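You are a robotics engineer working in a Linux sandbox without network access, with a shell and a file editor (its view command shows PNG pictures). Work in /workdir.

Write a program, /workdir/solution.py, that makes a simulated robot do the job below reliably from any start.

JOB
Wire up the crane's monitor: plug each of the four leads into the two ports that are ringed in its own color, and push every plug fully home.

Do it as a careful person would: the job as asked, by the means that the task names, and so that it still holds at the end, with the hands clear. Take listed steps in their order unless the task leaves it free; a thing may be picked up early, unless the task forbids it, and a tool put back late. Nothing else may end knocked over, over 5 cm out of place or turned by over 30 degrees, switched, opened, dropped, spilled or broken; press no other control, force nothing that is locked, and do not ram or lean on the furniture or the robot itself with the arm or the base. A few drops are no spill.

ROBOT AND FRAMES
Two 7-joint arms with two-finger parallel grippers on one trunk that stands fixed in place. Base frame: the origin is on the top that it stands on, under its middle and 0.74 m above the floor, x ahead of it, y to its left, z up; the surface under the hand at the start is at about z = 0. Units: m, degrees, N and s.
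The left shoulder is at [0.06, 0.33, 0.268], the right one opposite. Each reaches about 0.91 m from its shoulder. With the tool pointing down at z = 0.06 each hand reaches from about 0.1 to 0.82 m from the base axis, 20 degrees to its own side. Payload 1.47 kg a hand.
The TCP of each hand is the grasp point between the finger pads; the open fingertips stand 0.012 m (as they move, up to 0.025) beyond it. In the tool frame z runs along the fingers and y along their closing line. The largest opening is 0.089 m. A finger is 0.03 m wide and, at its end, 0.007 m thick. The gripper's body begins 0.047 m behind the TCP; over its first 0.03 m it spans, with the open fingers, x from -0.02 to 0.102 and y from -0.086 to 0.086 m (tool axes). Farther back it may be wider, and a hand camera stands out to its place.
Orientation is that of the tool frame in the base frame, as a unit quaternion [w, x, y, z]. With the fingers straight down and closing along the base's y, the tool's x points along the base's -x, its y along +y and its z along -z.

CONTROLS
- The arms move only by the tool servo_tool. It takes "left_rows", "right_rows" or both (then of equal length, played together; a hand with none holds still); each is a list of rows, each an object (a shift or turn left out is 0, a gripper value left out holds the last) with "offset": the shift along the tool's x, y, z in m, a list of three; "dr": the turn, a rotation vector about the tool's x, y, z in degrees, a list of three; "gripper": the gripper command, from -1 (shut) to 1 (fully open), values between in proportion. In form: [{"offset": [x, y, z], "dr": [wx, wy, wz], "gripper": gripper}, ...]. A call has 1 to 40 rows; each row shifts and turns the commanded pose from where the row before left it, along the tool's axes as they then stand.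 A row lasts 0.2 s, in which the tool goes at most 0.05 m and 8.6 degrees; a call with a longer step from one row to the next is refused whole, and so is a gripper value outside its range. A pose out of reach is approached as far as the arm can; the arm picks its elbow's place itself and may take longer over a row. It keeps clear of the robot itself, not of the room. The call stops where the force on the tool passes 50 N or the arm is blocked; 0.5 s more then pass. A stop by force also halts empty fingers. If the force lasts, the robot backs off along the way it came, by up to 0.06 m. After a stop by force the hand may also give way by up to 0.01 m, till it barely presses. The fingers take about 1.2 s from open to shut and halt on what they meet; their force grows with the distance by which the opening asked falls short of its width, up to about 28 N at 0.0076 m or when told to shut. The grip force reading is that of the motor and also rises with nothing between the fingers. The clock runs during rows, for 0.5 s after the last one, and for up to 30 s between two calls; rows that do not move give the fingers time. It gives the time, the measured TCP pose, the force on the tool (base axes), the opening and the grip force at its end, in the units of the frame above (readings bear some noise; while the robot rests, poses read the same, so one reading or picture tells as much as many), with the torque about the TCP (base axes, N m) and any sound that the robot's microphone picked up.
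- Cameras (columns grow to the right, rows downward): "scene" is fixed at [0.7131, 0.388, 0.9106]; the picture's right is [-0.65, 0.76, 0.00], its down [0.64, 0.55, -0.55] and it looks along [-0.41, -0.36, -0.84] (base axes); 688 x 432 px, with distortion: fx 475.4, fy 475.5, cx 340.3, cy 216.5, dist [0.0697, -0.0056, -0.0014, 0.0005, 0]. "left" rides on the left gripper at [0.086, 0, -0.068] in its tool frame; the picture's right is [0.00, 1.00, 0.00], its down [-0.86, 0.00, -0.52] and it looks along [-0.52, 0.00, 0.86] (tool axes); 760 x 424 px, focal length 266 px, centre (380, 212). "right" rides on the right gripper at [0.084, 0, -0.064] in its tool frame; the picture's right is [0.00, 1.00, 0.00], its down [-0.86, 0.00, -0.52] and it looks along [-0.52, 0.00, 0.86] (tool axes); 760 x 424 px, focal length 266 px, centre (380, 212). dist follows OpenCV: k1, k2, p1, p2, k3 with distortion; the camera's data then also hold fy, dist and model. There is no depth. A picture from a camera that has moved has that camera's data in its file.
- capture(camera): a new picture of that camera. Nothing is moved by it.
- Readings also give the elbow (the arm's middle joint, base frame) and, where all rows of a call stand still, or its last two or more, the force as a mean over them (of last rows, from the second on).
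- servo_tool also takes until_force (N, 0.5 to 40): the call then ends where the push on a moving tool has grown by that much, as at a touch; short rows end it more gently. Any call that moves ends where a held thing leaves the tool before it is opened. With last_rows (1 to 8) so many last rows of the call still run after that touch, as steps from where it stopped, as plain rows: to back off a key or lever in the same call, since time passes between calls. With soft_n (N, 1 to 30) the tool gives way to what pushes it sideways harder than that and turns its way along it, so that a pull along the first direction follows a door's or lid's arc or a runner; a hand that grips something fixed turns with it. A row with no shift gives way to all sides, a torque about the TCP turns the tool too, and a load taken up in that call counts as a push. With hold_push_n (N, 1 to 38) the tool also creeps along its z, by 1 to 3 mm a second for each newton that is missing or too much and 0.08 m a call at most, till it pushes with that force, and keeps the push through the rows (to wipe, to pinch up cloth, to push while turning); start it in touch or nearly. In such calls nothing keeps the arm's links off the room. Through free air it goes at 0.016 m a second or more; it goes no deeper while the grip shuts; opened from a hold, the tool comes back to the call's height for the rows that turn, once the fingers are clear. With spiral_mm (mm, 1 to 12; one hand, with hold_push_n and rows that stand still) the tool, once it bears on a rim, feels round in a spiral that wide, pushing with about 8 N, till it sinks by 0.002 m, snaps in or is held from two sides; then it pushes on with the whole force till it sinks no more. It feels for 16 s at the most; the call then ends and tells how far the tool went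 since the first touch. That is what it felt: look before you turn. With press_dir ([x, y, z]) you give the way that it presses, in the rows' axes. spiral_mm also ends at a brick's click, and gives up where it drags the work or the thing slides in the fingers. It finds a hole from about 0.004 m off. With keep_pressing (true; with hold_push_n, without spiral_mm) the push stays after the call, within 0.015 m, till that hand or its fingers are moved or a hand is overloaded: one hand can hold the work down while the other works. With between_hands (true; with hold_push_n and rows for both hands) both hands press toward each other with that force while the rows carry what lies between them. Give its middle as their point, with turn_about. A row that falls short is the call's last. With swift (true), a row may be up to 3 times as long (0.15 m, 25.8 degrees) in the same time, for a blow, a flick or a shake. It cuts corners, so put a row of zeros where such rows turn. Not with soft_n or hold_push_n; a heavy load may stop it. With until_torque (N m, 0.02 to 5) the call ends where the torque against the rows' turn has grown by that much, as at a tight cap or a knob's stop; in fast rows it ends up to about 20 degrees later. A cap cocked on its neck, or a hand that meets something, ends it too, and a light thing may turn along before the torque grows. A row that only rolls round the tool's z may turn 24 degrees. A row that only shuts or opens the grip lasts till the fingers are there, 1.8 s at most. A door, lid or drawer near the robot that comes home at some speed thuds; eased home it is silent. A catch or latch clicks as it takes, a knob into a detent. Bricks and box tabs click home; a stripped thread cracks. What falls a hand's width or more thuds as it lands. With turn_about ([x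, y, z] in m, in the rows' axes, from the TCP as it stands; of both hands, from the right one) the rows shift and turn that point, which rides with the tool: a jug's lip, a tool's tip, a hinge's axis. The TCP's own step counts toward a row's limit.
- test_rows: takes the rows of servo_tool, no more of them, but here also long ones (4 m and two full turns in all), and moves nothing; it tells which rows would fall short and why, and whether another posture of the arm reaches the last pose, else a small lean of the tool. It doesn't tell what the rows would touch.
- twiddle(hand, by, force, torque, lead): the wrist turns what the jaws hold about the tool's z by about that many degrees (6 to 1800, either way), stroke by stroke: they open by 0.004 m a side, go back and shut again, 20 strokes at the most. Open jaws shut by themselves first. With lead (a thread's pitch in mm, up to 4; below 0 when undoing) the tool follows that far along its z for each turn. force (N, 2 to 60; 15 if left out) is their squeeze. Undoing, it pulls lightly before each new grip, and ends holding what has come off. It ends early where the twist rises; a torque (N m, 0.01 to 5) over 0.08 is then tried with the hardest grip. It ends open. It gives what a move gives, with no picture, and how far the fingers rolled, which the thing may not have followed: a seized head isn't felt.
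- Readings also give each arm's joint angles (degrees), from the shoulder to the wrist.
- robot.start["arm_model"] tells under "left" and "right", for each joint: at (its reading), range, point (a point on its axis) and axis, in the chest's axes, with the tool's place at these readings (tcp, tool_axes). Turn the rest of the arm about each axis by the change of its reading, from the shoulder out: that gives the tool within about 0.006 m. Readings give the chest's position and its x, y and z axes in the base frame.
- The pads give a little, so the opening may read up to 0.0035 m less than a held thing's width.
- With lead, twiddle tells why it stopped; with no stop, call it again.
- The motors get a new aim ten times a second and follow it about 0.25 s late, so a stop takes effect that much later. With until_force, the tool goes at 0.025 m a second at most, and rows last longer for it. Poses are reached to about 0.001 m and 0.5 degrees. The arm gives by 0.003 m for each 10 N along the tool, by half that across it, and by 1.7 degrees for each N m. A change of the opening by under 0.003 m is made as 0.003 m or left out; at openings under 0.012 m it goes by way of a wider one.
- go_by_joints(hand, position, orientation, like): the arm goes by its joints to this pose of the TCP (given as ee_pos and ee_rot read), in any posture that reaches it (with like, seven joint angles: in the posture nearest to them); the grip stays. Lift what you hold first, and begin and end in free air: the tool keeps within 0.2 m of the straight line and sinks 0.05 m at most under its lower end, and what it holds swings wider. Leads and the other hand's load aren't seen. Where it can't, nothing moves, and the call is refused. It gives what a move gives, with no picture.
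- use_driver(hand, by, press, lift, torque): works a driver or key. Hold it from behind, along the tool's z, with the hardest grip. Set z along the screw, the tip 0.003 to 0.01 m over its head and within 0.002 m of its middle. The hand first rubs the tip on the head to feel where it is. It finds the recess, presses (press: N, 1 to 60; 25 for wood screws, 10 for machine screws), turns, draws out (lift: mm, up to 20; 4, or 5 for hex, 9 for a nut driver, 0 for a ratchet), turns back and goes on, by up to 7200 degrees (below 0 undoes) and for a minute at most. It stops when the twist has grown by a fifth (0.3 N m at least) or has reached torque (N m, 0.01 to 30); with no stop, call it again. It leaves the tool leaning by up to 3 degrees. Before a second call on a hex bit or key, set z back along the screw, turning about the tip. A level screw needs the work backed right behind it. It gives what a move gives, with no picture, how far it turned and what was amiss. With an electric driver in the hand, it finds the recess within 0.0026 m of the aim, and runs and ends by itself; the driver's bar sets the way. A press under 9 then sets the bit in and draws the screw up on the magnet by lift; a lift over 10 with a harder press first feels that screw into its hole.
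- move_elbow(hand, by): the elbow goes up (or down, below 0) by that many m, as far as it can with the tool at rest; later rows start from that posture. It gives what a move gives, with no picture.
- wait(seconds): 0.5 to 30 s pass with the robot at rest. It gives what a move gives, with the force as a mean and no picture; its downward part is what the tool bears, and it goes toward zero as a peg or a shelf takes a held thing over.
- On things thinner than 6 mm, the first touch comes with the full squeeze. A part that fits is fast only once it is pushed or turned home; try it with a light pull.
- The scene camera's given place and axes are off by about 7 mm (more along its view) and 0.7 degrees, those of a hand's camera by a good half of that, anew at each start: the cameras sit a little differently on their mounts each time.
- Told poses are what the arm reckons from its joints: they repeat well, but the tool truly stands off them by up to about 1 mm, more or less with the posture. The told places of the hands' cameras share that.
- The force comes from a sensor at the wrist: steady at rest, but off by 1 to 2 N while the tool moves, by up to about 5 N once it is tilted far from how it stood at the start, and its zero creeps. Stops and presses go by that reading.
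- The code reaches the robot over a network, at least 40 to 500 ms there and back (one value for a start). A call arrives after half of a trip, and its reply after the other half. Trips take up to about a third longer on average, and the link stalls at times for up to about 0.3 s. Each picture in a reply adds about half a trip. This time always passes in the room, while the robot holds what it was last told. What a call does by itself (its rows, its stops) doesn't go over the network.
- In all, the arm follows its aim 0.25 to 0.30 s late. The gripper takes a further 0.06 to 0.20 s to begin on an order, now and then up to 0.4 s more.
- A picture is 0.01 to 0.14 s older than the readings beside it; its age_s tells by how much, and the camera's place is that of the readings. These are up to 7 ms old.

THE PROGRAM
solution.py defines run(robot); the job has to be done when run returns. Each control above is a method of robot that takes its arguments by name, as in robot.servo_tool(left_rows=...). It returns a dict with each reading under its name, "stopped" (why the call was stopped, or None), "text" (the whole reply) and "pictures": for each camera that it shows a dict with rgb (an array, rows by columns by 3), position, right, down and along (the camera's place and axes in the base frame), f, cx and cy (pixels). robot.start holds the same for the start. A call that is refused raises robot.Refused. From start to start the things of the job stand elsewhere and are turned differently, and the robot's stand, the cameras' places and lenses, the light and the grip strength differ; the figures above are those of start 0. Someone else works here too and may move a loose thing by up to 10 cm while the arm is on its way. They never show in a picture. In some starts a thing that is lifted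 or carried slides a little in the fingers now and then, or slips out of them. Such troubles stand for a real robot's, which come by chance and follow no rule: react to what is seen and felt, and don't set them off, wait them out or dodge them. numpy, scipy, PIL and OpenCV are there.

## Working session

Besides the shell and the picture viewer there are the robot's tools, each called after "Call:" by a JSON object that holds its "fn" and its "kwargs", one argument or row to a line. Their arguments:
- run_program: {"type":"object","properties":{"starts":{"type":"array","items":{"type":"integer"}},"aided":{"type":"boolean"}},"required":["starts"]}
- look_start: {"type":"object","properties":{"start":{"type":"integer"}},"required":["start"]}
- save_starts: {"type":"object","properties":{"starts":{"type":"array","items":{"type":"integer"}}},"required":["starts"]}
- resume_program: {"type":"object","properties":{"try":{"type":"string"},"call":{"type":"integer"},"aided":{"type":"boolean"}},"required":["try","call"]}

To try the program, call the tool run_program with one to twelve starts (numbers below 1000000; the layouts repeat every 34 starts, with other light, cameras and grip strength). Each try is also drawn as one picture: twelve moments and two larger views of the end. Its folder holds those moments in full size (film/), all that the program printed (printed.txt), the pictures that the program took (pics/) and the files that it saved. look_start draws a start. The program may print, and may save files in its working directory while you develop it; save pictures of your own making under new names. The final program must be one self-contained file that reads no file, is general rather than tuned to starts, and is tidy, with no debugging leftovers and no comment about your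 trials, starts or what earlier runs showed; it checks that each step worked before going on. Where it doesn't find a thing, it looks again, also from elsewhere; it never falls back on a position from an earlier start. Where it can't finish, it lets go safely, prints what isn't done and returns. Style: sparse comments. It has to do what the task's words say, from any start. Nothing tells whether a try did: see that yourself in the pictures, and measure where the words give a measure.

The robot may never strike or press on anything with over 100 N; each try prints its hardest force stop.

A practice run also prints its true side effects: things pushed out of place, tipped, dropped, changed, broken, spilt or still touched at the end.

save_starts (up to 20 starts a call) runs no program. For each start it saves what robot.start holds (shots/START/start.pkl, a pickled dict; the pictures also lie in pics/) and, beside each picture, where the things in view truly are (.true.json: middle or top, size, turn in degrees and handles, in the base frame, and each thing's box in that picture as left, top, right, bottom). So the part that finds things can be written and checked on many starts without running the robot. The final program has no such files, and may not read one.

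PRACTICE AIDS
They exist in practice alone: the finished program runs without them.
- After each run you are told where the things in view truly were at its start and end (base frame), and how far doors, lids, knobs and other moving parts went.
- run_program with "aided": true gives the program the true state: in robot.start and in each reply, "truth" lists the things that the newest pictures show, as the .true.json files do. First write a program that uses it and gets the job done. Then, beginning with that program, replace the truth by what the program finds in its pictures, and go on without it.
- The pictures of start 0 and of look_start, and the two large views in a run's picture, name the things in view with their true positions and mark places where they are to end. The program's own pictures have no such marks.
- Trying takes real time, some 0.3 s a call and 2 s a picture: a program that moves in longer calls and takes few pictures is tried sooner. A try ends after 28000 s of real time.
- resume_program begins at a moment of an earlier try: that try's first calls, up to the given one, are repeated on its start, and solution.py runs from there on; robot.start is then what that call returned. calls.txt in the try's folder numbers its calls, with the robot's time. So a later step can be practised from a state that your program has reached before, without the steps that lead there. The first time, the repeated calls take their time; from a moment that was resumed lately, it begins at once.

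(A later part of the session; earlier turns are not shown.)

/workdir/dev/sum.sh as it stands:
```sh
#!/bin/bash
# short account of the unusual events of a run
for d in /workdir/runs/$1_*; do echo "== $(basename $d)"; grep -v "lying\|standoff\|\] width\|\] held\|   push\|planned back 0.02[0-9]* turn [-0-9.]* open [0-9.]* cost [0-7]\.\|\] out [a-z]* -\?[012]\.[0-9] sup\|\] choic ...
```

```bash
cd /workdir && cat src/g_job.py; cat dev/hooks.py
```

```text
class Job:
    def __init__(self, robot):
        self.arms = [Arm(robot, "left"), Arm(robot, "right")]
        self.bench = None
        self.views = []
        self.lines = []
        self.failed = []
        self.cleared = []
        self.snags = []
        self.seats = {}
        self.sure = []

    def use(self, arm):
        for other in self.arms:
            if other is not arm:
                other.park()

    def find_ports(self):
        left, right = self.arms
        notes = {arm: ([], []) for arm in self.arms}
        for shift in (0, 0.05, -0.05):
            for arm in self.arms:
                self.use(arm)
                learn_ports(arm, *notes[arm], shift)
            ports = left.ports + [port for port in right.ports if not left.own(port)]
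            if len(ports) >= 2 * len(COLORS) and all(any(arm.serves(port) for arm in self.arms) for port in ports):
                break
        if ports:
            self.bench = Bench(ports)

    def scan(self, back, stations, height):
        """Takes pictures along the row of devices; gives the plugs that they show, with a rank."""
        bench, found = self.bench, []
        for y in stations[::-1] if self.arms[0].pos[2] < self.arms[1].pos[2] else stations:
            arm = self.arms[int(y < 0.03)]
            self.use(arm)
            arm.travel([bench.front - back, y, height], pitch=-0.26, opening=FULL_OPENING)
            view = arm.look()
            self.views.append(view)
            middle = [bench.front - back - 0.06, view.pos[1]]
            for color in COLORS:
                if bench.free_ports(color):
                    found += [(plug.support - abs(plug.pos[1] - middle[1]), plug)
                              for plug in find_plugs(view, color, middle, [0.17, 0.22], bench.hidden(view))]
        return found

    def survey(self):
        """The loose plugs; where some are missing it looks again from other places, then goes by their cords."""
        bench, found, self.views = self.bench, [], []
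        low, high = bench.span
        for back, stations, height in ((0.1, np.linspace(low + 0.03, high, 4), 0.18),
                                       (0.06, np.linspace(low - 0.08, high + 0.1, 6), 0.2),
                                       (0.17, np.linspace(low - 0.03, high + 0.06, 5), 0.16)):
            found += self.scan(back, stations, height)
            plugs = []
            for _, plug in sorted(found, key=lambda pair: -pair[0]):
                same = [other for other in plugs if other.color == plug.color]
                if (len(same) < len(bench.free_ports(plug.color))
                        and all(np.linalg.norm(plug.middle - other.middle) > 0.011 for other in same)):
                    plugs.append(plug)
            if len(plugs) + len(bench.filled) == len(bench.ports):
                break
        plugs = [replace(plug, cord=follow(self.views, bench, plug)) for plug in plugs]
        traced = plugs + [replace(plug, cord=follow(self.views, bench, plug)) for plug in bench.seated()]
        cords = {plug.color: plug.cord for plug in sorted(traced, key=lambda plug: len(plug.cord))}
        pins = [(plug.color, np.linspace(plug.pos, plug.at(PIN[plug.color]), 4)) for plug in plugs]
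        self.lines = [*cords.items(), *pins]
        plugs = [plug for plug in plugs if any(best_grasp(arm, plug, bench) for arm in self.arms)]
        for color in COLORS:
            known = [plug for plug in plugs + bench.seated() if plug.color == color]
            if len(known) == 1 and bench.free_ports(color) and (other := far_end(self.views, bench, known[0])):
                plugs.append(other)
        return plugs

    def port_for(self, plug, plugs):
        ports = self.bench.free_ports(plug.color)
        pair = sorted((other for other in plugs if other.color == plug.color), key=lambda other: other.pos[1])
        if len(pair) == len(ports):
            return ports[pair.index(plug)]
        return min(ports, key=lambda port: abs(port.pos[1] - plug.pos[1]))

    def choose(self, plugs):
        """The arm, plug, port and grasp that come next, and whether the plug is only to be laid aside."""
        bench, options = self.bench, {}
        ports = [self.port_for(plug, plugs) for plug in plugs]
        hinders = np.array([[bench.covers(port, plug.at(-0.021)) for plug in plugs] for port in ports])
        for i, (plug, port, hindrance) in enumerate(zip(plugs, ports, best_order(hinders))):
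            points = strangers(litter(self.views, bench, self.lines, plug.middle, 0.2), plug)
            ways = [(grasp.cost + 10 * max(0.05 - arm.side * port.pos[1], 0) + 12 * (not arm.serves(port)), arm, grasp)
                    for arm in self.arms if (grasp := best_grasp(arm, plug, bench, points, self.failed))]
            if ways:
                _, arm, grasp = min(ways, key=lambda way: way[0])
                crosses = any(other.color == plug.color
                              and (other.pos[1] - plug.pos[1]) * (other.pos[1] - port.pos[1]) < 0 for other in plugs)
                cost = (grasp.cost - best_grasp(arm, plug, bench).cost + 12 * hindrance + 3 * crosses
                        + 5 * abs(port.pos[1] - plug.pos[1]) + 10 * (bench.front - plug.pos[0])
                        + len(bench.free_ports(plug.color)) + 8 * (not plug.support))
                options[i] = cost, (arm, plug, port, grasp)
        if not options:
            return None
        first = min(options, key=lambda i: options[i][0])
        for i, (_, way) in options.items():
            if i != first and hinders[first, i] > 0.75 and way[3].cost < 13 and self.cleared.count(ports[i]) < 2:
                self.cleared.append(ports[i])
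                return *way, True
        return *options[first][1], False

    def approach(self, arm, plug, grasp):
        """Hovers over a plug and plans the grasp anew from there; gives plug and grasp, or None if it is gone."""
        for _ in range(2):
            point, yaw = grasp.pose(plug)
            if not arm.travel([*point[:2], SAFE_HEIGHT], yaw, opening=grasp.opening):
                return None
            views = self.views + [arm.look()]
            near = find_plugs(views[-1], plug.color, plug.middle[:2], [0.025, 0.025], self.bench.hidden(views[-1]))
            if near and plug.support:
                plug = min(near, key=lambda other: np.linalg.norm(other.pos - plug.pos))
            elif grasp.on_body:
                return None
            else:
                plug = replace(plug, support=0)
            plug.cord = follow(views, self.bench, plug)
            points = strangers(litter(views, self.bench, self.lines, plug.middle, 0.2), plug)
            grasp = best_grasp(arm, plug, self.bench, points, self.failed)
            if not grasp:
                return None
            point, yaw = grasp.pose(plug)
            if abs(wrap(yaw - arm.yaw)) < 0.4 and np.linalg.norm((point - arm.pos)[:2]) < 0.03:
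                break
        return plug, grasp

    def pick(self, arm, plug, grasp):
        """Comes down on a plug or its cord and shuts; tells whether the hand holds what was meant."""
        def lower(height, **options):
            point, yaw = grasp.pose(plug)
            return arm.move([*point[:2], height], hand_axes(yaw), **options)

        point, yaw = grasp.pose(plug)
        level = finger_reach(grasp.opening) + max(point[2] - 0.015, 0)
        if not arm.travel([*point[:2], SAFE_HEIGHT], yaw, opening=grasp.opening):
            return False
        if grasp.on_body:
            if not lower(0.048, until_force=7):
                return False
            seen = fit_plug(plug, [arm.look()], (0.003, 0.003, 0.0003, 0.1, 0.005, 0.005))
            trace("lying", arm, seen)
            if seen.support > 0.55:
                plug = seen
            elif grasp.ready:
                return False
        if lower(level + 0.008, until_force=6):
            lower(level - 0.006, step=0.0012, until_force=3)
        trace("touch", arm, level)
        if arm.pos[2] - level > 0.007:
            return False
        width = WIDTH[plug.color] if grasp.on_body and abs(plug.roll) < 1 else THICK
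        rise = 0.0006 + finger_reach(width) - finger_reach(grasp.opening)
        arm.press(arm.pos + UP * max(rise, 0.001), hand_axes(grasp.pose(plug)[1]))
        arm.take(width)
        trace("width", arm, arm.width)
        held = arm.holding and (arm.width > width - 0.003 if grasp.on_body else arm.width < 2 * CORD)
        if not held:
            arm.grip(grasp.opening)
        return held

    def draw_out(self, arm, plug):
        """Lifts the hand a little, and draws the plug from under any that sits above it."""
        above = any(np.linalg.norm((plug.pos - port.pos)[:2] + [BODY, 0]) < 0.055 for port in self.bench.filled)
        arm.move(arm.aim[0] + [-0.03 * above, 0, 0.014], until_force=TUG)

    def lay_down(self, arm, plug, port, grasp):
        """Lays the held lead on a clear place near its port, with the plug facing the devices if the wrist allows."""
        bench, start, turn = self.bench, arm.pos, np.pi * (abs(grasp.turn) > 1)
        points = strangers(litter(self.views, bench, self.lines, [bench.front - 0.14, start[1]], 0.24), plug)[::3]
        anchors = [other.at(-BODY - BOOT - 0.02) for other in bench.seated() if other.color == plug.color]
        slack = CORD_LENGTH[plug.color] - grasp.back - 0.03
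        options = []
        for x, shift in lattice(bench.front - np.array([0.11, 0.135, 0.16, 0.185]), np.arange(-0.16, 0.161, 0.02)):
            middle = np.array([x, start[1] + shift, 0])
            for left in (0, -0.4, 0.4, -0.8, 0.8, -1.3, 1.3):
                spot, yaw = middle - heading(left) * min(grasp.back - BODY / 2, 0.11), wrap(left + turn)
                if arm.reaches(spot, yaw) and bench.room(spot, yaw, 0.045) > 0.01:
                    cost = (in_the_way(points, middle, left, 0.055, 0.07) + 20 * abs(left) + 2 * abs(yaw - arm.yaw)
                            + 100 * np.linalg.norm((spot - start)[:2]) + 60 * abs(middle[1] - port.pos[1])
                            + 40 * sum(bench.covers(other, middle) for other in bench.ports if other is not port)
                            + 2000 * sum(max(np.linalg.norm(spot - anchor) - slack, 0) for anchor in anchors)
                            + 15 * all(not (hand.serves(port) and hand.reaches(middle, left)) for hand in self.arms))
                    options.append((cost, spot, yaw))
        if options:
            _, spot, yaw = min(options, key=lambda option: option[0])
            trace("lay", arm, (mm(spot), yaw))
            arm.travel([*spot[:2], CARRY_HEIGHT], yaw, height=CARRY_HEIGHT, until_force=TUG)
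        arm.let_go()

    def insert(self, arm, plug, port, grasp):
        """Carries the held plug to the port and pushes it in; tells whether it went in."""
        own, pin = arm.own(port), PIN[plug.color]
        offset = held_offset(arm, plug.color, [grasp.back, 0, THICK / 2 - arm.pos[2]])
        self.draw_out(arm, plug)
        if offset is None or offset[2] < -0.023 or abs(arm.width - WIDTH[plug.color]) > 0.002:
            return False
        home = own.pos - frame(own.yaw) @ offset
        if not arm.travel(home - own.inward * (pin + 0.028) + UP * 0.005, own.yaw, height=CARRY_HEIGHT,
                          until_force=min(1 + self.snags.count(port), 3) * TUG):
            self.snags.append(port)
            trace("snag", arm)
            return False
        now = held_offset(arm, plug.color, offset) if arm.width > WIDTH[plug.color] - 0.002 else None
        if now is None or abs(now[0] - offset[0]) > 0.0025 or now[0] < 0.015:
            trace("slipped", arm, arm.width)
            return False
        home = own.pos - frame(own.yaw) @ (offset + now) / 2
        if not arm.move(home - own.inward * (pin + 0.005), until_force=8):
            trace("blocked", arm)
            return False
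        trace("standoff", arm, (own, home))
        if seat(arm, own, home):
            return True
        trace("missed", arm)
        arm.move(arm.pos - own.inward * 0.03, step=0.004)
        return False

    def handle(self, arm, plug, port, grasp, aside):
        """Picks up one plug and puts it into its port, or else where it can be taken better."""
        self.use(arm)
        planned = self.approach(arm, plug, grasp)
        plug, grasp = planned or (plug, grasp)
        trace("planned", arm, planned)
        self.sure = []
        if not (planned and self.pick(arm, plug, grasp)):
            self.failed.append((arm, plug, grasp))
            return
        if aside or not (grasp.ready and arm.serves(port) and abs(plug.roll) < 1):
            self.draw_out(arm, plug)
        elif self.insert(arm, plug, port, grasp):
            self.bench.filled.append(port)
            self.seats[port] = arm, np.array([arm.own(port).pos[0] - 0.021, *arm.pos[1:]])
            self.check(port, pushed=True)
            return
        self.failed.append((arm, plug, grasp))
        if arm.holding:
            self.lay_down(arm, plug, port, grasp)

    def check(self, port, pushed):
        arm, spot = self.seats[port]
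        state = make_sure(arm, arm.own(port), spot, pushed)
        trace("state", arm, state)
        if state == "home":
            self.sure.append(port)
        elif state == "empty":
            self.bench.filled.remove(port)

    def go_over(self):
        """Pushes each plug once more, since a tug on a cord can draw one out."""
        for port in self.bench.ports:
            if port in self.bench.filled and port not in self.sure:
                arm, spot = self.seats[port]
                self.use(arm)
                if (arm.travel([*spot[:2], CARRY_HEIGHT], arm.own(port).yaw, height=CARRY_HEIGHT,
                               opening=WIDTH[port.color] + 0.014) and arm.move(spot, until_force=4)):
                    self.check(port, pushed=False)

    def wire_up(self):
        idle = 0
        for _ in range(45):
            pops = [arm.heard["pop"] for arm in self.arms]
            plugs = self.survey() if len(self.bench.filled) < len(self.bench.ports) else []
            choice = self.choose(plugs)
            trace("choice", None, (plugs, choice))
            idle = 0 if choice else idle + 1
            if choice:
                self.handle(*choice)
            if not choice or pops != [arm.heard["pop"] for arm in self.arms]:
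                self.go_over()
            if len(self.sure) == len(self.bench.ports) or idle == 3:
                break

    def finish(self):
        for arm in self.arms:
            if arm.holding:
                arm.let_go()
            arm.park()
        for color in COLORS:
            home = sum(port.color == color for port in self.sure)
            if home < 2:
                print(f"Not done: only {home} of the {color} lead's two plugs are known to be home.")


def run(robot):
    job = Job(robot)
    try:
        job.find_ports()
        if job.bench:
            job.wire_up()
    except (robot.Refused, ValueError, cv2.error) as error:
        print("Stopped early:", error)
    job.finish()


LOG=[]
_look=Arm.look
def _logged_look(self,tag='look'):
    r=self.robot.capture(camera=self.name); pic=r['pictures'][self.name]
    self.truth=r.get('truth')
    import sys
    LOG.append(dict(tag=tag if tag!='look' else sys._getframe(1).f_code.co_name,hand=self.name,pic={**pic,'rgb':cv2.imencode('.png',pic['rgb'],[cv2.IMWRITE_PNG_COMPRESSION,1])[1]},pos=self.pos,axes=self.axes,width=self.width,truth=self.truth,mount=self.mount.copy(),
       filled=[(p.color,p.pos,p.yaw) for p in JOB[0].bench.filled] if JOB and JOB[0].bench else [],call=CALLS[0]))
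    return View(pic,self)
Arm.look=_logged_look
JOB=[];CALLS=[0]
_play=Arm.play
def _counted(self,rows,opening=None,**o):
    CALLS[0]+=1; _play(self,rows,opening,**o)
    if self.stopped and (not o or 'until_force' in o and o['until_force']>=5): print('   STOP',self.name,mm(self.pos),o,self.stopped[:110],self.force.tolist())
_move=Arm.move
def _mv(self,pos,axes=None,**o):
    ok=_move(self,pos,axes,**o)
    if not ok and not self.stopped: print('   SHORT',self.name,mm(pos),mm(self.pos-pos),round(np.degrees(self.yaw)),self.reply[self.name+'_joint angles'],[l for l in self.reply['text'].splitlines() if not l.startswith(('left','right','chest','time'))])
    return ok
Arm.move=_mv
_read=Arm.read
def _rd(self,reply):
    self.reply=reply; _read(self,reply)
    h=[l for l in reply['text'].splitlines() if 'heard' in l and l.strip()!='heard: snap']
    if h: print('   ',h)
Arm.read=_rd
Arm.play=_counted
def mm(v): return np.round(np.asarray(v,float)*1000,1).tolist()
def true_plug(arm,near,color=None):
    T=[t for t in (getattr(arm,'truth',None) or []) if t['name'].endswith('plug') and (color is None or t['name'].startswith(color))]
    if not T: return None
    t=min(T,key=lambda t:np.linalg.norm(np.array(t['centre'])-near)); c=t['name'].split()[0]
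    yaw=np.radians(t['yaw']+90)
    return np.array(t['centre'])+heading(yaw)*(0.04-PIN[c])/2,yaw,t.get('tilt')
PUSH=[]
def trace(tag,arm,x=None):
    s=''
    if tag=='state' and x=='home': return
    if tag=='push':
        yaw,end,zero=x; d=(arm.pos-end)@frame(yaw)*1000+[5,0,0]; F=(arm.force-zero)
        PUSH.append(f"{d[0]:.1f}/{-F[0]:.0f}"+(f"({F[1]:.0f},{F[2]:.0f})" if np.hypot(F[1],F[2])>4 else '')+('*' if 'snap' in arm.reply['text'] else '')); trace.last=d; return
    if tag=='ease':
        PUSH.append(f"| ease {x[0]*1000:.1f}/{(x[1]-arm.force)[0]:.0f} q2={arm.joints[1]:.0f}")
        if x[0]>0.0008: print('   DREW BACK',mm(x[0]),arm.joints.tolist())
        return
    if PUSH: print('    push',' '.join(PUSH),'yz',trace.last[1:].round(1)); PUSH.clear()
    if tag=='choice':
        plugs,ch=x
        s=' '.join(f"{p.color[0]}({p.pos[0]:.2f},{p.pos[1]:.2f},{np.degrees(p.yaw):.0f}{'' if p.support else '?'}{'' if len(p.cord)>40 else ' L%d'%len(p.cord)})" for p in plugs)
        if ch: s+=f" -> {ch[0].name[0]} {ch[1].color} {ch[1].pos[1]:.2f} port {ch[2].pos[1]:.3f}"+(' ASIDE' if ch[4] else '')
        miss=8-len(JOB[0].bench.filled)-len(plugs)
        if miss: s+=f' MISSING {miss}'
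    elif tag=='planned': s=f"back {x[1].back} turn {x[1].turn:.2f} open {x[1].opening} cost {x[1].cost:.1f}" if x else 'NONE'
    elif tag=='lying':
        s=f"{mm(x.pos[:2])} yaw {np.degrees(x.yaw):.1f} sup {x.support:.2f}"
        t=true_plug(arm,x.pos,x.color)
        if t: s+=f" err {mm((x.pos-t[0])@frame(t[1]))} {np.degrees(wrap(x.yaw-t[1])):.1f} tilt {t[2]}"
    elif tag=='touch': trace.touch=mm(arm.pos[2]-x); return
    elif tag=='gentle': trace.gentle=f"{mm(arm.width-x)} {arm.reply[arm.name+'_grasp_force']}N"; return
    elif tag=='width':
        s=f"{mm(x)} table {trace.touch} gentle {trace.gentle}"
        if not arm.holding: tag='NOTHELD'
    elif tag=='held':
        H=arm.axes*[-1,1,-1]; t=true_plug(arm,x.pos,x.color)
        s=f"{mm((x.pos-arm.pos)@H)} sup {x.support:.2f}"
        if t: s+=f" true {mm((t[0]-arm.pos)@H)} tilt {t[2]}"
    elif tag=='standoff': s=f"port {mm(x[0].pos)} {np.degrees(x[0].yaw):.1f} lag {mm((arm.pos-x[1])[1:])}"
    elif tag=='spiral': s=f"{mm((arm.pos-x[1])@frame(x[0])+[0.005,0,0])} {'snap' in arm.reply['text']} {arm.stopped}"
    elif tag=='out':
        t=true_plug(arm,x[0].pos,x[0].color); s=f"{x[0].color} {mm((x[1].pos-x[0].pos)[0])} sup {x[0].support:.2f}"
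        if t: s+=f" true {mm(t[0])} {np.degrees(t[1]):.1f} tilt {t[2]}"
    elif tag=='released':
        if getattr(arm,'truth',None):
            arm.look(tag); t=true_plug(arm,arm.pos+arm.axes@[-0.019,0,0.019])
            s=f"true {mm(t[0])} {np.degrees(t[1]):.1f} tilt {t[2]}"
    else: s=f"{x} at {mm(arm.pos) if arm else ''}"
    print(f"[{CALLS[0]}/{len(LOG)}]",tag,s)
import builtins
_OUT=open('trace.txt','w')
def print(*a): builtins.print(*a,file=_OUT,flush=True)
_run=run
_init=Job.__init__
def _ini(self,robot): _init(self,robot); JOB.append(self)
Job.__init__=_ini
def run(robot):
    import pickle
    _go=robot.go_by_joints
    class R:
        def __getattr__(s,k): return getattr(robot,k)
        def go_by_joints(s,**k):
            print('   RESET',k['hand'],[a.joints.tolist() for a in JOB[0].arms if a.name==k['hand']]); CALLS[0]+=1
            return _go(**k)
    try: _run(R())
    finally:
        job=JOB[0]
        for arm in job.arms: LOG.append(dict(tag='mount',hand=arm.name,mount=arm.mount,ports=[(p.color,p.pos,p.yaw) for p in arm.ports]))
        pickle.dump(LOG,open('log.pkl','wb'))
    builtins.print('FILLED',len(job.bench.filled),'sure',len(job.sure),'failed',len(job.failed),'calls',CALLS[0],'pics',len(LOG))
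_park=Arm.park
def _pk(self):
    n=self.reply; _park(self)
    if self.reply is not n and np.abs(self.joints-POSTURE).max()>12: print('   POSTURE',self.name,self.joints.tolist())
Arm.park=_pk
```

Call:
{"fn": "run_program", "kwargs": {
  "starts": [34020,46839,59659,72478,85301,98120,110940,123746],
  "aided": true
}}

```text
start 34020: the program ran to its end; ended at 2672 s after 1406 calls; force stops 0; side effects: none; picture: runs/033_start34020/film.png
truly, at the start (base frame, m): yellow lead middle [0.257, 0.397, 0.003]; yellow plug middle [0.358, 0.45, 0.006], turned -83.0 degrees; yellow plug middle [0.368, 0.37, 0.006], turned -83.0 degrees; red lead middle [0.219, 0.174, 0.002]; red plug middle [0.288, 0.326, 0.006], turned -68.0 degrees; red plug middle [0.376, 0.114, 0.006], turned -68.0 degrees; blue lead middle [0.273, 0.0, 0.003]; blue plug middle [0.386, 0.037, 0.006], turned -94.0 degrees; blue plug middle [0.38, -0.053, 0.006], turned -94.0 degrees; green lead middle [0.238, -0.106, 0.003]; green plug middle [0.353, -0.124, 0.006], turned -119.0 degrees; green plug middle [0.313, -0.194, 0.006], turned -119.0 degrees
truly, at the end (base frame, m): yellow lead middle [0.347, 0.333, 0.026]; yellow plug middle [0.435, 0.265, 0.045], turned -90.0 degrees; yellow plug middle [0.435, 0.38, 0.045], turned -90.0 degrees; red lead middle [0.344, 0.265, 0.023]; red plug middle [0.435, 0.45, 0.045], turned -90.0 degrees; red plug middle [0.435, 0.085, 0.045], turned -90.0 degrees; blue lead middle [0.333, 0.115, 0.022]; blue plug middle [0.435, 0.205, 0.045], turned -90.0 degrees; blue plug middle [0.435, 0.025, 0.045], turned -90.0 degrees; green lead middle [0.334, -0.101, 0.023]; green plug middle [0.437, -0.035, 0.045], turned -90.0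 degrees; green plug middle [0.437, -0.175, 0.045], turned -90.0 degrees
FILLED 8 sure 8 failed 10 calls 988 pics 420

start 46839: the program ran to its end; ended at 1052 s after 569 calls; force stops 0; side effects: none; picture: runs/033_start46839/film.png
truly, at the start (base frame, m): yellow lead middle [0.219, 0.368, 0.003]; yellow plug middle [0.332, 0.383, 0.006], turned -103.0 degrees; yellow plug middle [0.314, 0.305, 0.006], turned -103.0 degrees; red lead middle [0.244, 0.133, 0.002]; red plug middle [0.399, 0.197, 0.006], turned -111.0 degrees; red plug middle [0.316, -0.018, 0.006], turned -111.0 degrees; blue lead middle [0.235, -0.151, 0.003]; blue plug middle [0.335, -0.087, 0.006], turned -79.0 degrees; blue plug middle [0.352, -0.175, 0.006], turned -79.0 degrees; green lead middle [0.253, -0.314, 0.003]; green plug middle [0.342, -0.239, 0.006], turned -70.0 degrees; green plug middle [0.369, -0.314, 0.006], turned -70.0 degrees
truly, at the end (base frame, m): yellow lead middle [0.333, 0.222, 0.022]; yellow plug middle [0.435, 0.28, 0.045], turned -90.0 degrees; yellow plug middle [0.435, 0.165, 0.045], turned -90.0 degrees; red lead middle [0.344, 0.165, 0.022]; red plug middle [0.435, 0.35, 0.045], turned -90.0 degrees; red plug middle [0.435, -0.015, 0.045], turned -90.0 degrees; blue lead middle [0.333, 0.016, 0.022]; blue plug middle [0.435, 0.105, 0.045], turned -90.0 degrees; blue plug middle [0.435, -0.075, 0.045], turned -90.0 degrees; green lead middle [0.334, -0.204, 0.023]; green plug middle [0.437, -0.135, 0.045], turned -90.0 degrees; green plug middle [0.437, -0.275, 0.045], turned -90.0 degrees
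FILLED 8 sure 8 failed 3 calls 449 pics 122

start 59659: the program ran to its end; ended at 976 s after 490 calls; force stops 0; side effects: none; picture: runs/033_start59659/film.png
truly, at the start (base frame, m): yellow lead middle [0.246, 0.376, 0.003]; yellow plug middle [0.36, 0.372, 0.006], turned -113.0 degrees; yellow plug middle [0.33, 0.298, 0.006], turned -113.0 degrees; red lead middle [0.289, -0.004, 0.002]; red plug middle [0.416, 0.101, 0.006], turned -95.0 degrees; red plug middle [0.405, -0.128, 0.006], turned -94.0 degrees; blue lead middle [0.256, -0.055, 0.003]; blue plug middle [0.38, -0.085, 0.006], turned -120.0 degrees; blue plug middle [0.314, -0.146, 0.006], turned -118.0 degrees; green lead middle [0.28, -0.372, 0.003]; green plug middle [0.361, -0.289, 0.006], turned -64.0 degrees; green plug middle [0.395, -0.361, 0.006], turned -64.0 degrees
truly, at the end (base frame, m): yellow lead middle [0.333, 0.224, 0.021]; yellow plug middle [0.435, 0.28, 0.045], turned -90.0 degrees; yellow plug middle [0.435, 0.165, 0.045], turned -90.0 degrees; red lead middle [0.343, 0.173, 0.023]; red plug middle [0.435, 0.35, 0.045], turned -91.0 degrees; red plug middle [0.435, -0.015, 0.045], turned -90.0 degrees; blue lead middle [0.35, 0.022, 0.03]; blue plug middle [0.435, 0.105, 0.045], turned -90.0 degrees; blue plug middle [0.434, -0.075, 0.045], turned -90.0 degrees; green lead middle [0.333, -0.204, 0.022]; green plug middle [0.437, -0.135, 0.045], turned -90.0 degrees; green plug middle [0.437, -0.275, 0.044], turned -90.0 degrees
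FILLED 8 sure 8 failed 1 calls 383 pics 109

start 72478: the program ran to its end; ended at 1015 s after 563 calls; force stops 0; side effects: none; picture: runs/033_start72478/film.png
truly, at the start (base frame, m): yellow lead middle [0.222, 0.303, 0.004]; yellow plug middle [0.326, 0.349, 0.006], turned -89.0 degrees; yellow plug middle [0.33, 0.249, 0.006], turned -99.0 degrees; red lead middle [0.271, 0.189, 0.002]; red plug middle [0.431, 0.238, 0.006], turned -116.0 degrees; red plug middle [0.33, 0.032, 0.006], turned -116.0 degrees; blue lead middle [0.237, -0.114, 0.003]; blue plug middle [0.351, -0.079, 0.006], turned -95.0 degrees; blue plug middle [0.342, -0.169, 0.006], turned -95.0 degrees; green lead middle [0.288, -0.231, 0.003]; green plug middle [0.403, -0.218, 0.006], turned -104.0 degrees; green plug middle [0.384, -0.296, 0.006], turned -104.0 degrees
truly, at the end (base frame, m): yellow lead middle [0.347, 0.224, 0.026]; yellow plug middle [0.435, 0.28, 0.045], turned -91.0 degrees; red lead middle [0.346, 0.166, 0.016]; red plug middle [0.435, 0.35, 0.045], turned -90.0 degrees; red plug middle [0.435, -0.015, 0.045], turned -90.0 degrees; blue lead middle [0.334, 0.016, 0.022]; blue plug middle [0.435, 0.105, 0.045], turned -90.0 degrees; blue plug middle [0.434, -0.075, 0.045], turned -90.0 degrees; green lead middle [0.333, -0.207, 0.023]; green plug middle [0.437, -0.135, 0.045], turned -89.0 degrees; green plug middle [0.437, -0.275, 0.045], turned -90.0 degrees
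FILLED 8 sure 8 failed 3 calls 445 pics 120

start 85301: the program ran to its end; ended at 955 s after 562 calls; force stops 0; side effects: none; picture: runs/033_start85301/film.png
truly, at the start (base frame, m): yellow lead middle [0.312, 0.317, 0.003]; yellow plug middle [0.388, 0.402, 0.006], turned -62.0 degrees; yellow plug middle [0.425, 0.331, 0.006], turned -62.0 degrees; red lead middle [0.193, 0.01, 0.002]; red plug middle [0.283, 0.151, 0.006], turned -76.0 degrees; red plug middle [0.339, -0.072, 0.006], turned -76.0 degrees; blue lead middle [0.298, 0.059, 0.003]; blue plug middle [0.412, 0.094, 0.006], turned -95.0 degrees; blue plug middle [0.404, 0.004, 0.006], turned -95.0 degrees; green lead middle [0.216, -0.189, 0.003]; green plug middle [0.327, -0.157, 0.006], turned -94.0 degrees; green plug middle [0.321, -0.237, 0.006], turned -94.0 degrees
truly, at the end (base frame, m): yellow lead middle [0.332, 0.272, 0.022]; yellow plug middle [0.435, 0.33, 0.044], turned -92.0 degrees; yellow plug middle [0.435, 0.215, 0.045], turned -90.0 degrees; red lead middle [0.342, 0.218, 0.026]; red plug middle [0.435, 0.4, 0.045], turned -90.0 degrees; red plug middle [0.435, 0.035, 0.045], turned -91.0 degrees; blue lead middle [0.373, 0.063, 0.029]; blue plug middle [0.435, 0.155, 0.045], turned -90.0 degrees; blue plug middle [0.434, -0.025, 0.045], turned -90.0 degrees; green lead middle [0.334, -0.157, 0.023]; green plug middle [0.437, -0.085, 0.045], turned -90.0 degrees; green plug middle [0.437, -0.225, 0.045], turned -90.0 degrees
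FILLED 8 sure 8 failed 2 calls 447 pics 117

start 98120: the program ran to its end; ended at 874 s after 461 calls; force stops 0; side effects: none; picture: runs/033_start98120/film.png
truly, at the start (base frame, m): yellow lead middle [0.302, 0.206, 0.003]; yellow plug middle [0.395, 0.272, 0.006], turned -75.0 degrees; yellow plug middle [0.416, 0.194, 0.006], turned -75.0 degrees; red lead middle [0.135, 0.036, 0.003]; red plug middle [0.264, 0.142, 0.006], turned -94.0 degrees; red plug middle [0.248, -0.087, 0.006], turned -93.0 degrees; blue lead middle [0.25, -0.111, 0.004]; blue plug middle [0.325, -0.061, 0.006], turned -68.0 degrees; blue plug middle [0.36, -0.144, 0.006], turned -68.0 degrees; green lead middle [0.211, -0.2, 0.003]; green plug middle [0.326, -0.214, 0.006], turned -117.0 degrees; green plug middle [0.289, -0.285, 0.006], turned -117.0 degrees
truly, at the end (base frame, m): yellow lead middle [0.332, 0.223, 0.022]; yellow plug middle [0.435, 0.28, 0.045], turned -90.0 degrees; yellow plug middle [0.435, 0.165, 0.045], turned -90.0 degrees; red lead middle [0.341, 0.168, 0.028]; red plug middle [0.435, 0.35, 0.044], turned -90.0 degrees; red plug middle [0.435, -0.015, 0.045], turned -90.0 degrees; blue lead middle [0.35, 0.037, 0.021]; blue plug middle [0.435, 0.105, 0.045], turned -90.0 degrees; blue plug middle [0.434, -0.075, 0.045], turned -90.0 degrees; green lead middle [0.334, -0.207, 0.023]; green plug middle [0.437, -0.135, 0.045], turned -90.0 degrees; green plug middle [0.437, -0.275, 0.045], turned -90.0 degrees
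FILLED 8 sure 8 failed 0 calls 360 pics 103

start 110940: the program ran to its end; ended at 896 s after 507 calls; force stops 0; side effects: none; picture: runs/033_start110940/film.png
truly, at the start (base frame, m): yellow lead middle [0.302, 0.256, 0.003]; yellow plug middle [0.41, 0.293, 0.006], turned -92.0 degrees; yellow plug middle [0.408, 0.213, 0.006], turned -92.0 degrees; red lead middle [0.186, -0.026, 0.003]; red plug middle [0.339, 0.044, 0.006], turned -109.0 degrees; red plug middle [0.262, -0.175, 0.006], turned -107.0 degrees; blue lead middle [0.25, -0.176, 0.003]; blue plug middle [0.346, -0.107, 0.006], turned -77.0 degrees; blue plug middle [0.367, -0.195, 0.006], turned -77.0 degrees; green lead middle [0.3, -0.385, 0.003]; green plug middle [0.384, -0.305, 0.006], turned -66.0 degrees; green plug middle [0.416, -0.378, 0.006], turned -66.0 degrees
truly, at the end (base frame, m): yellow lead middle [0.332, 0.172, 0.023]; yellow plug middle [0.435, 0.23, 0.045], turned -91.0 degrees; yellow plug middle [0.435, 0.115, 0.045], turned -90.0 degrees; red lead middle [0.34, 0.118, 0.028]; red plug middle [0.435, 0.3, 0.045], turned -90.0 degrees; red plug middle [0.435, -0.065, 0.046], turned -90.0 degrees; blue lead middle [0.333, -0.035, 0.022]; blue plug middle [0.435, 0.055, 0.045], turned -90.0 degrees; blue plug middle [0.434, -0.125, 0.045], turned -90.0 degrees; green lead middle [0.333, -0.255, 0.022]; green plug middle [0.437, -0.185, 0.045], turned -90.0 degrees; green plug middle [0.437, -0.325, 0.044], turned -90.0 degrees
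FILLED 8 sure 8 failed 1 calls 399 pics 110

start 123746: the program ran to its end; ended at 977 s after 509 calls; force stops 0; side effects: none; picture: runs/033_start123746/film.png
truly, at the start (base frame, m): yellow lead middle [0.257, 0.397, 0.003]; yellow plug middle [0.358, 0.45, 0.006], turned -83.0 degrees; yellow plug middle [0.368, 0.37, 0.006], turned -83.0 degrees; red lead middle [0.219, 0.174, 0.002]; red plug middle [0.288, 0.326, 0.006], turned -68.0 degrees; red plug middle [0.376, 0.114, 0.006], turned -68.0 degrees; blue lead middle [0.273, 0.0, 0.003]; blue plug middle [0.386, 0.037, 0.006], turned -94.0 degrees; blue plug middle [0.38, -0.053, 0.006], turned -94.0 degrees; green lead middle [0.238, -0.106, 0.003]; green plug middle [0.353, -0.124, 0.006], turned -119.0 degrees; green plug middle [0.313, -0.194, 0.006], turned -119.0 degrees
truly, at the end (base frame, m): yellow lead middle [0.333, 0.335, 0.023]; yellow plug middle [0.435, 0.38, 0.044], turned -91.0 degrees; yellow plug middle [0.435, 0.265, 0.045], turned -90.0 degrees; red lead middle [0.341, 0.263, 0.026]; red plug middle [0.435, 0.45, 0.045], turned -90.0 degrees; red plug middle [0.435, 0.085, 0.045], turned -90.0 degrees; blue lead middle [0.333, 0.115, 0.022]; blue plug middle [0.435, 0.205, 0.045], turned -90.0 degrees; blue plug middle [0.435, 0.025, 0.045], turned -90.0 degrees; green lead middle [0.334, -0.105, 0.023]; green plug middle [0.437, -0.035, 0.045], turned -90.0 degrees; green plug middle [0.437, -0.175, 0.045], turned -90.0 degrees
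FILLED 8 sure 8 failed 2 calls 394 pics 117
```

```bash
cd /workdir && dev/sum.sh 033 170
```

```text
== 033_start110940
   RESET left [[20.4, -53.2, -28.1, 144.4, -21.9, 85.6, -175.5]]
[266/91] planned back 0.005 turn 0.00 open 0.024 cost 13.6
[274/92] lay ([348.7, -31.9, 0.0], (0.0)) at [306.7, -31.9, 40.0]
== 033_start123746
   POSTURE right [33.6, -59.5, -34.7, 143.4, -29.4, 90.7, -166.2]
   POSTURE left [61.4, -79.5, -41.5, 140.2, -43.6, 109.3, -145.1]
   POSTURE left [58.9, -76.8, -41.4, 140.3, -42.3, 107.2, -147.2]
[220/82] planned back 0.021 turn 0.00 open 0.032 cost 13.1
[251/91] planned back 0.005 turn 0.00 open 0.024 cost 19.5
[261/92] lay ([298.4, 429.5, 0.0], (0.0)) at [295.6, 329.5, 43.5]
   STOP left [299.6, 393.9, 110.0] {'until_force': 5}  [2.7, -2.0, -1.7]
[274/97] planned back 0.021 turn 0.00 open 0.032 cost 24.1
[282/99] lay ([282.4, 446.1, 0.0], (0.0)) at [286.4, 386.1, 43.1]
   POSTURE left [60.1, -77.9, -41.7, 140.2, -42.9, 108.1, -146.2]
   POSTURE left [60.0, -77.7, -41.5, 140.4, -42.9, 107.8, -146.2]
== 033_start34020
   POSTURE left [60.9, -79.1, -41.4, 140.2, -43.4, 109.0, -145.7]
   POSTURE left [60.2, -78.5, -41.4, 140.4, -43.1, 108.5, -145.9]
   POSTURE left [58.2, -76.4, -41.9, 140.3, -42.3, 106.6, -148.3]
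[188/97] -> l yellow 0.45 port 0.380 ASIDE
[199/99] lay ([308.2, 488.8, 0.0], (0.0)) at [350.7, 448.8, 40.0]
   POSTURE left [62.9, -80.7, -41.5, 140.0, -44.2, 110.5, -143.9]
   POSTURE left [60.4, -79.5, -41.2, 140.8, -43.3, 108.7, -145.8]
   POSTURE left [60.4, -79.3, -41.2, 140.8, -43.3, 108.5, -145.8]
[346/158] slipped 0.0117 at [386.5, -173.8, 70.1]
[346/158] lay ([333.2, -213.8, 0.0], (0.0)) at [386.5, -173.8, 70.1]
   POSTURE left [60.5, -78.7, -41.3, 140.4, -42.9, 108.6, -145.7]
[387/177] slipped 0.0117 at [387.5, -173.8, 69.8]
[387/177] lay ([333.2, -213.8, 0.0], (0.0)) at [387.5, -173.8, 69.8]
   POSTURE left [60.9, -78.7, -41.4, 140.4, -42.9, 108.7, -145.3]
   POSTURE left [65.2, -81.9, -41.6, 139.4, -44.9, 112.4, -142.5]
   POSTURE left [58.6, -76.9, -41.4, 140.5, -42.3, 106.9, -147.6]
   POSTURE left [68.0, -85.1, -40.9, 139.6, -46.1, 114.9, -139.8]
   POSTURE left [62.5, -80.9, -41.2, 140.5, -44.2, 110.3, -143.9]
[523/236] slipped 0.0117 at [386.7, -174.2, 69.8]
[523/236] lay ([330.7, -214.2, 0.0], (0.0)) at [386.7, -174.2, 69.8]
   POSTURE left [61.9, -80.3, -41.1, 140.5, -43.9, 109.7, -144.4]
[561/255] slipped 0.0117 at [384.3, -173.9, 70.1]
[561/255] lay ([330.7, -213.9, 0.0], (0.0)) at [384.3, -173.9, 70.1]
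   POSTURE left [60.4, -78.9, -41.2, 140.5, -43.0, 108.5, -145.4]
[590/271] planned back 0.021 turn 0.17 open 0.037 cost 9.1
[601/274] slipped 0.0117 at [389.2, -173.4, 69.2]
[601/274] lay ([333.2, -213.4, 0.0], (0.0)) at [389.2, -173.4, 69.2]
   POSTURE left [60.7, -78.5, -41.0, 140.4, -42.9, 108.7, -145.3]
[635/290] planned back 0.005 turn 0.00 open 0.032 cost 12.1
[643/291] lay ([349.2, -227.1, 0.0], (0.0)) at [339.4, -227.1, 40.3]
   POSTURE left [60.8, -78.0, -41.2, 140.1, -42.7, 108.7, -145.2]
[689/310] slipped 0.0117 at [389.6, -172.9, 70.1]
[689/310] lay ([333.2, -212.9, 0.0], (0.0)) at [389.6, -172.9, 70.1]
   POSTURE left [60.7, -77.8, -41.4, 139.9, -42.5, 108.5, -145.4]
[726/326] planned back 0.021 turn 0.17 open 0.037 cost 9.1
[737/329] slipped 0.0117 at [387.4, -174.1, 69.9]
[737/329] lay ([333.2, -214.1, 0.0], (0.0)) at [387.4, -174.1, 69.9]
   POSTURE left [60.9, -77.7, -41.6, 139.7, -42.2, 108.6, -145.3]
   SHORT left [280.2, 153.9, 160.0] [-0.7, -4.2, 2.9] 0 [97.9, -43.6, -59.7, 146.6, -25.6, 72.4, -118.9] []
[773/346] planned back 0.061 turn 0.00 open 0.032 cost 14.1
[780/346] lay ([293.2, -223.0, 0.0], (0.0)) at [304.3, -183.0, 40.4]
   POSTURE left [60.5, -78.2, -41.5, 140.3, -43.2, 108.5, -145.7]
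[807/362] planned back 0.021 turn 0.17 open 0.037 cost 9.1
   POSTURE left [61.0, -77.9, -41.8, 139.8, -42.9, 108.8, -145.5]
   POSTURE left [60.8, -77.8, -41.8, 139.9, -42.7, 108.6, -145.6]
== 033_start46839
   RESET left [[20.6, -53.1, -28.1, 144.4, -22.1, 85.4, -175.1]]
   POSTURE right [33.7, -59.8, -34.4, 143.5, -29.5, 91.2, -166.0]
[62/35] -> l yellow 0.30 port 0.165 ASIDE
[71/37] lay ([308.0, 166.8, 0.0], (0.0)) at [307.4, 306.8, 39.6]
[206/72] slipped 0.0211 at [392.2, -75.8, 69.2]
[206/72] lay ([333.0, -75.8, 0.0], (0.0)) at [392.2, -75.8, 69.2]
[321/104] planned back 0.10300000000000001 turn 0.00 open 0.032 cost 19.5
[330/104] lay ([203.0, 201.1, 0.0], (-0.7999999999999998)) at [279.2, 217.3, 40.1]
== 033_start59659
   POSTURE left [60.8, -78.6, -41.3, 140.2, -43.1, 108.8, -145.6]
[194/71] -> r blue -0.14 port -0.075 ASIDE
[196/72] planned back 0.021 turn 0.00 open 0.041 cost 10.6
[207/73] lay ([307.2, -65.3, 0.0], (0.0)) at [311.4, -125.3, 39.4]
== 033_start72478
   POSTURE left [33.0, -59.3, -34.4, 143.6, -29.1, 90.4, -166.5]
[134/53] -> l yellow 0.35 port 0.280 ASIDE
[144/55] lay ([281.1, 368.7, 0.0], (0.0)) at [319.4, 348.7, 40.2]
[228/78] planned back 0.061 turn 0.00 open 0.032 cost 14.1
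[235/78] lay ([291.1, -73.4, 0.0], (0.0)) at [322.2, -113.4, 40.0]
[279/92] planned back 0.005 turn 0.00 open 0.024 cost 13.0
[289/93] lay ([347.1, 424.5, 0.0], (0.0)) at [354.3, 284.5, 40.3]
[302/98] planned back 0.021 turn 0.00 open 0.024 cost 9.0
   SHORT right [427.3, -75.4, 65.0] [1.1, -3.8, -3.5] 0 [81.4, 17.5, -46.8, 132.1, 20.2, 38.3, -160.3] []
== 033_start85301
   DREW BACK 1.0 [155.9, -35.0, -114.5, 124.6, -43.6, 49.0, -111.2]
[229/76] out red 3.9 sup 0.87 true [447.0, 35.0, 44.0] 0.0 tilt 93
[229/76] missed None at [427.5, 35.3, 63.1]
[230/76] lay ([327.3, 35.0, 0.0], (0.0)) at [398.3, 35.0, 62.9]
[313/99] planned back 0.10300000000000001 turn 0.00 open 0.032 cost 19.5
[320/99] lay ([175.3, 172.5, 0.0], (0.0)) at [273.4, 92.5, 39.5]
   RESET left [[78.8, -93.5, -38.7, 137.8, -49.4, 124.7, -131.9]]
== 033_start98120
[225/81] planned back 0.021 turn 0.00 open 0.041 cost 10.1
```

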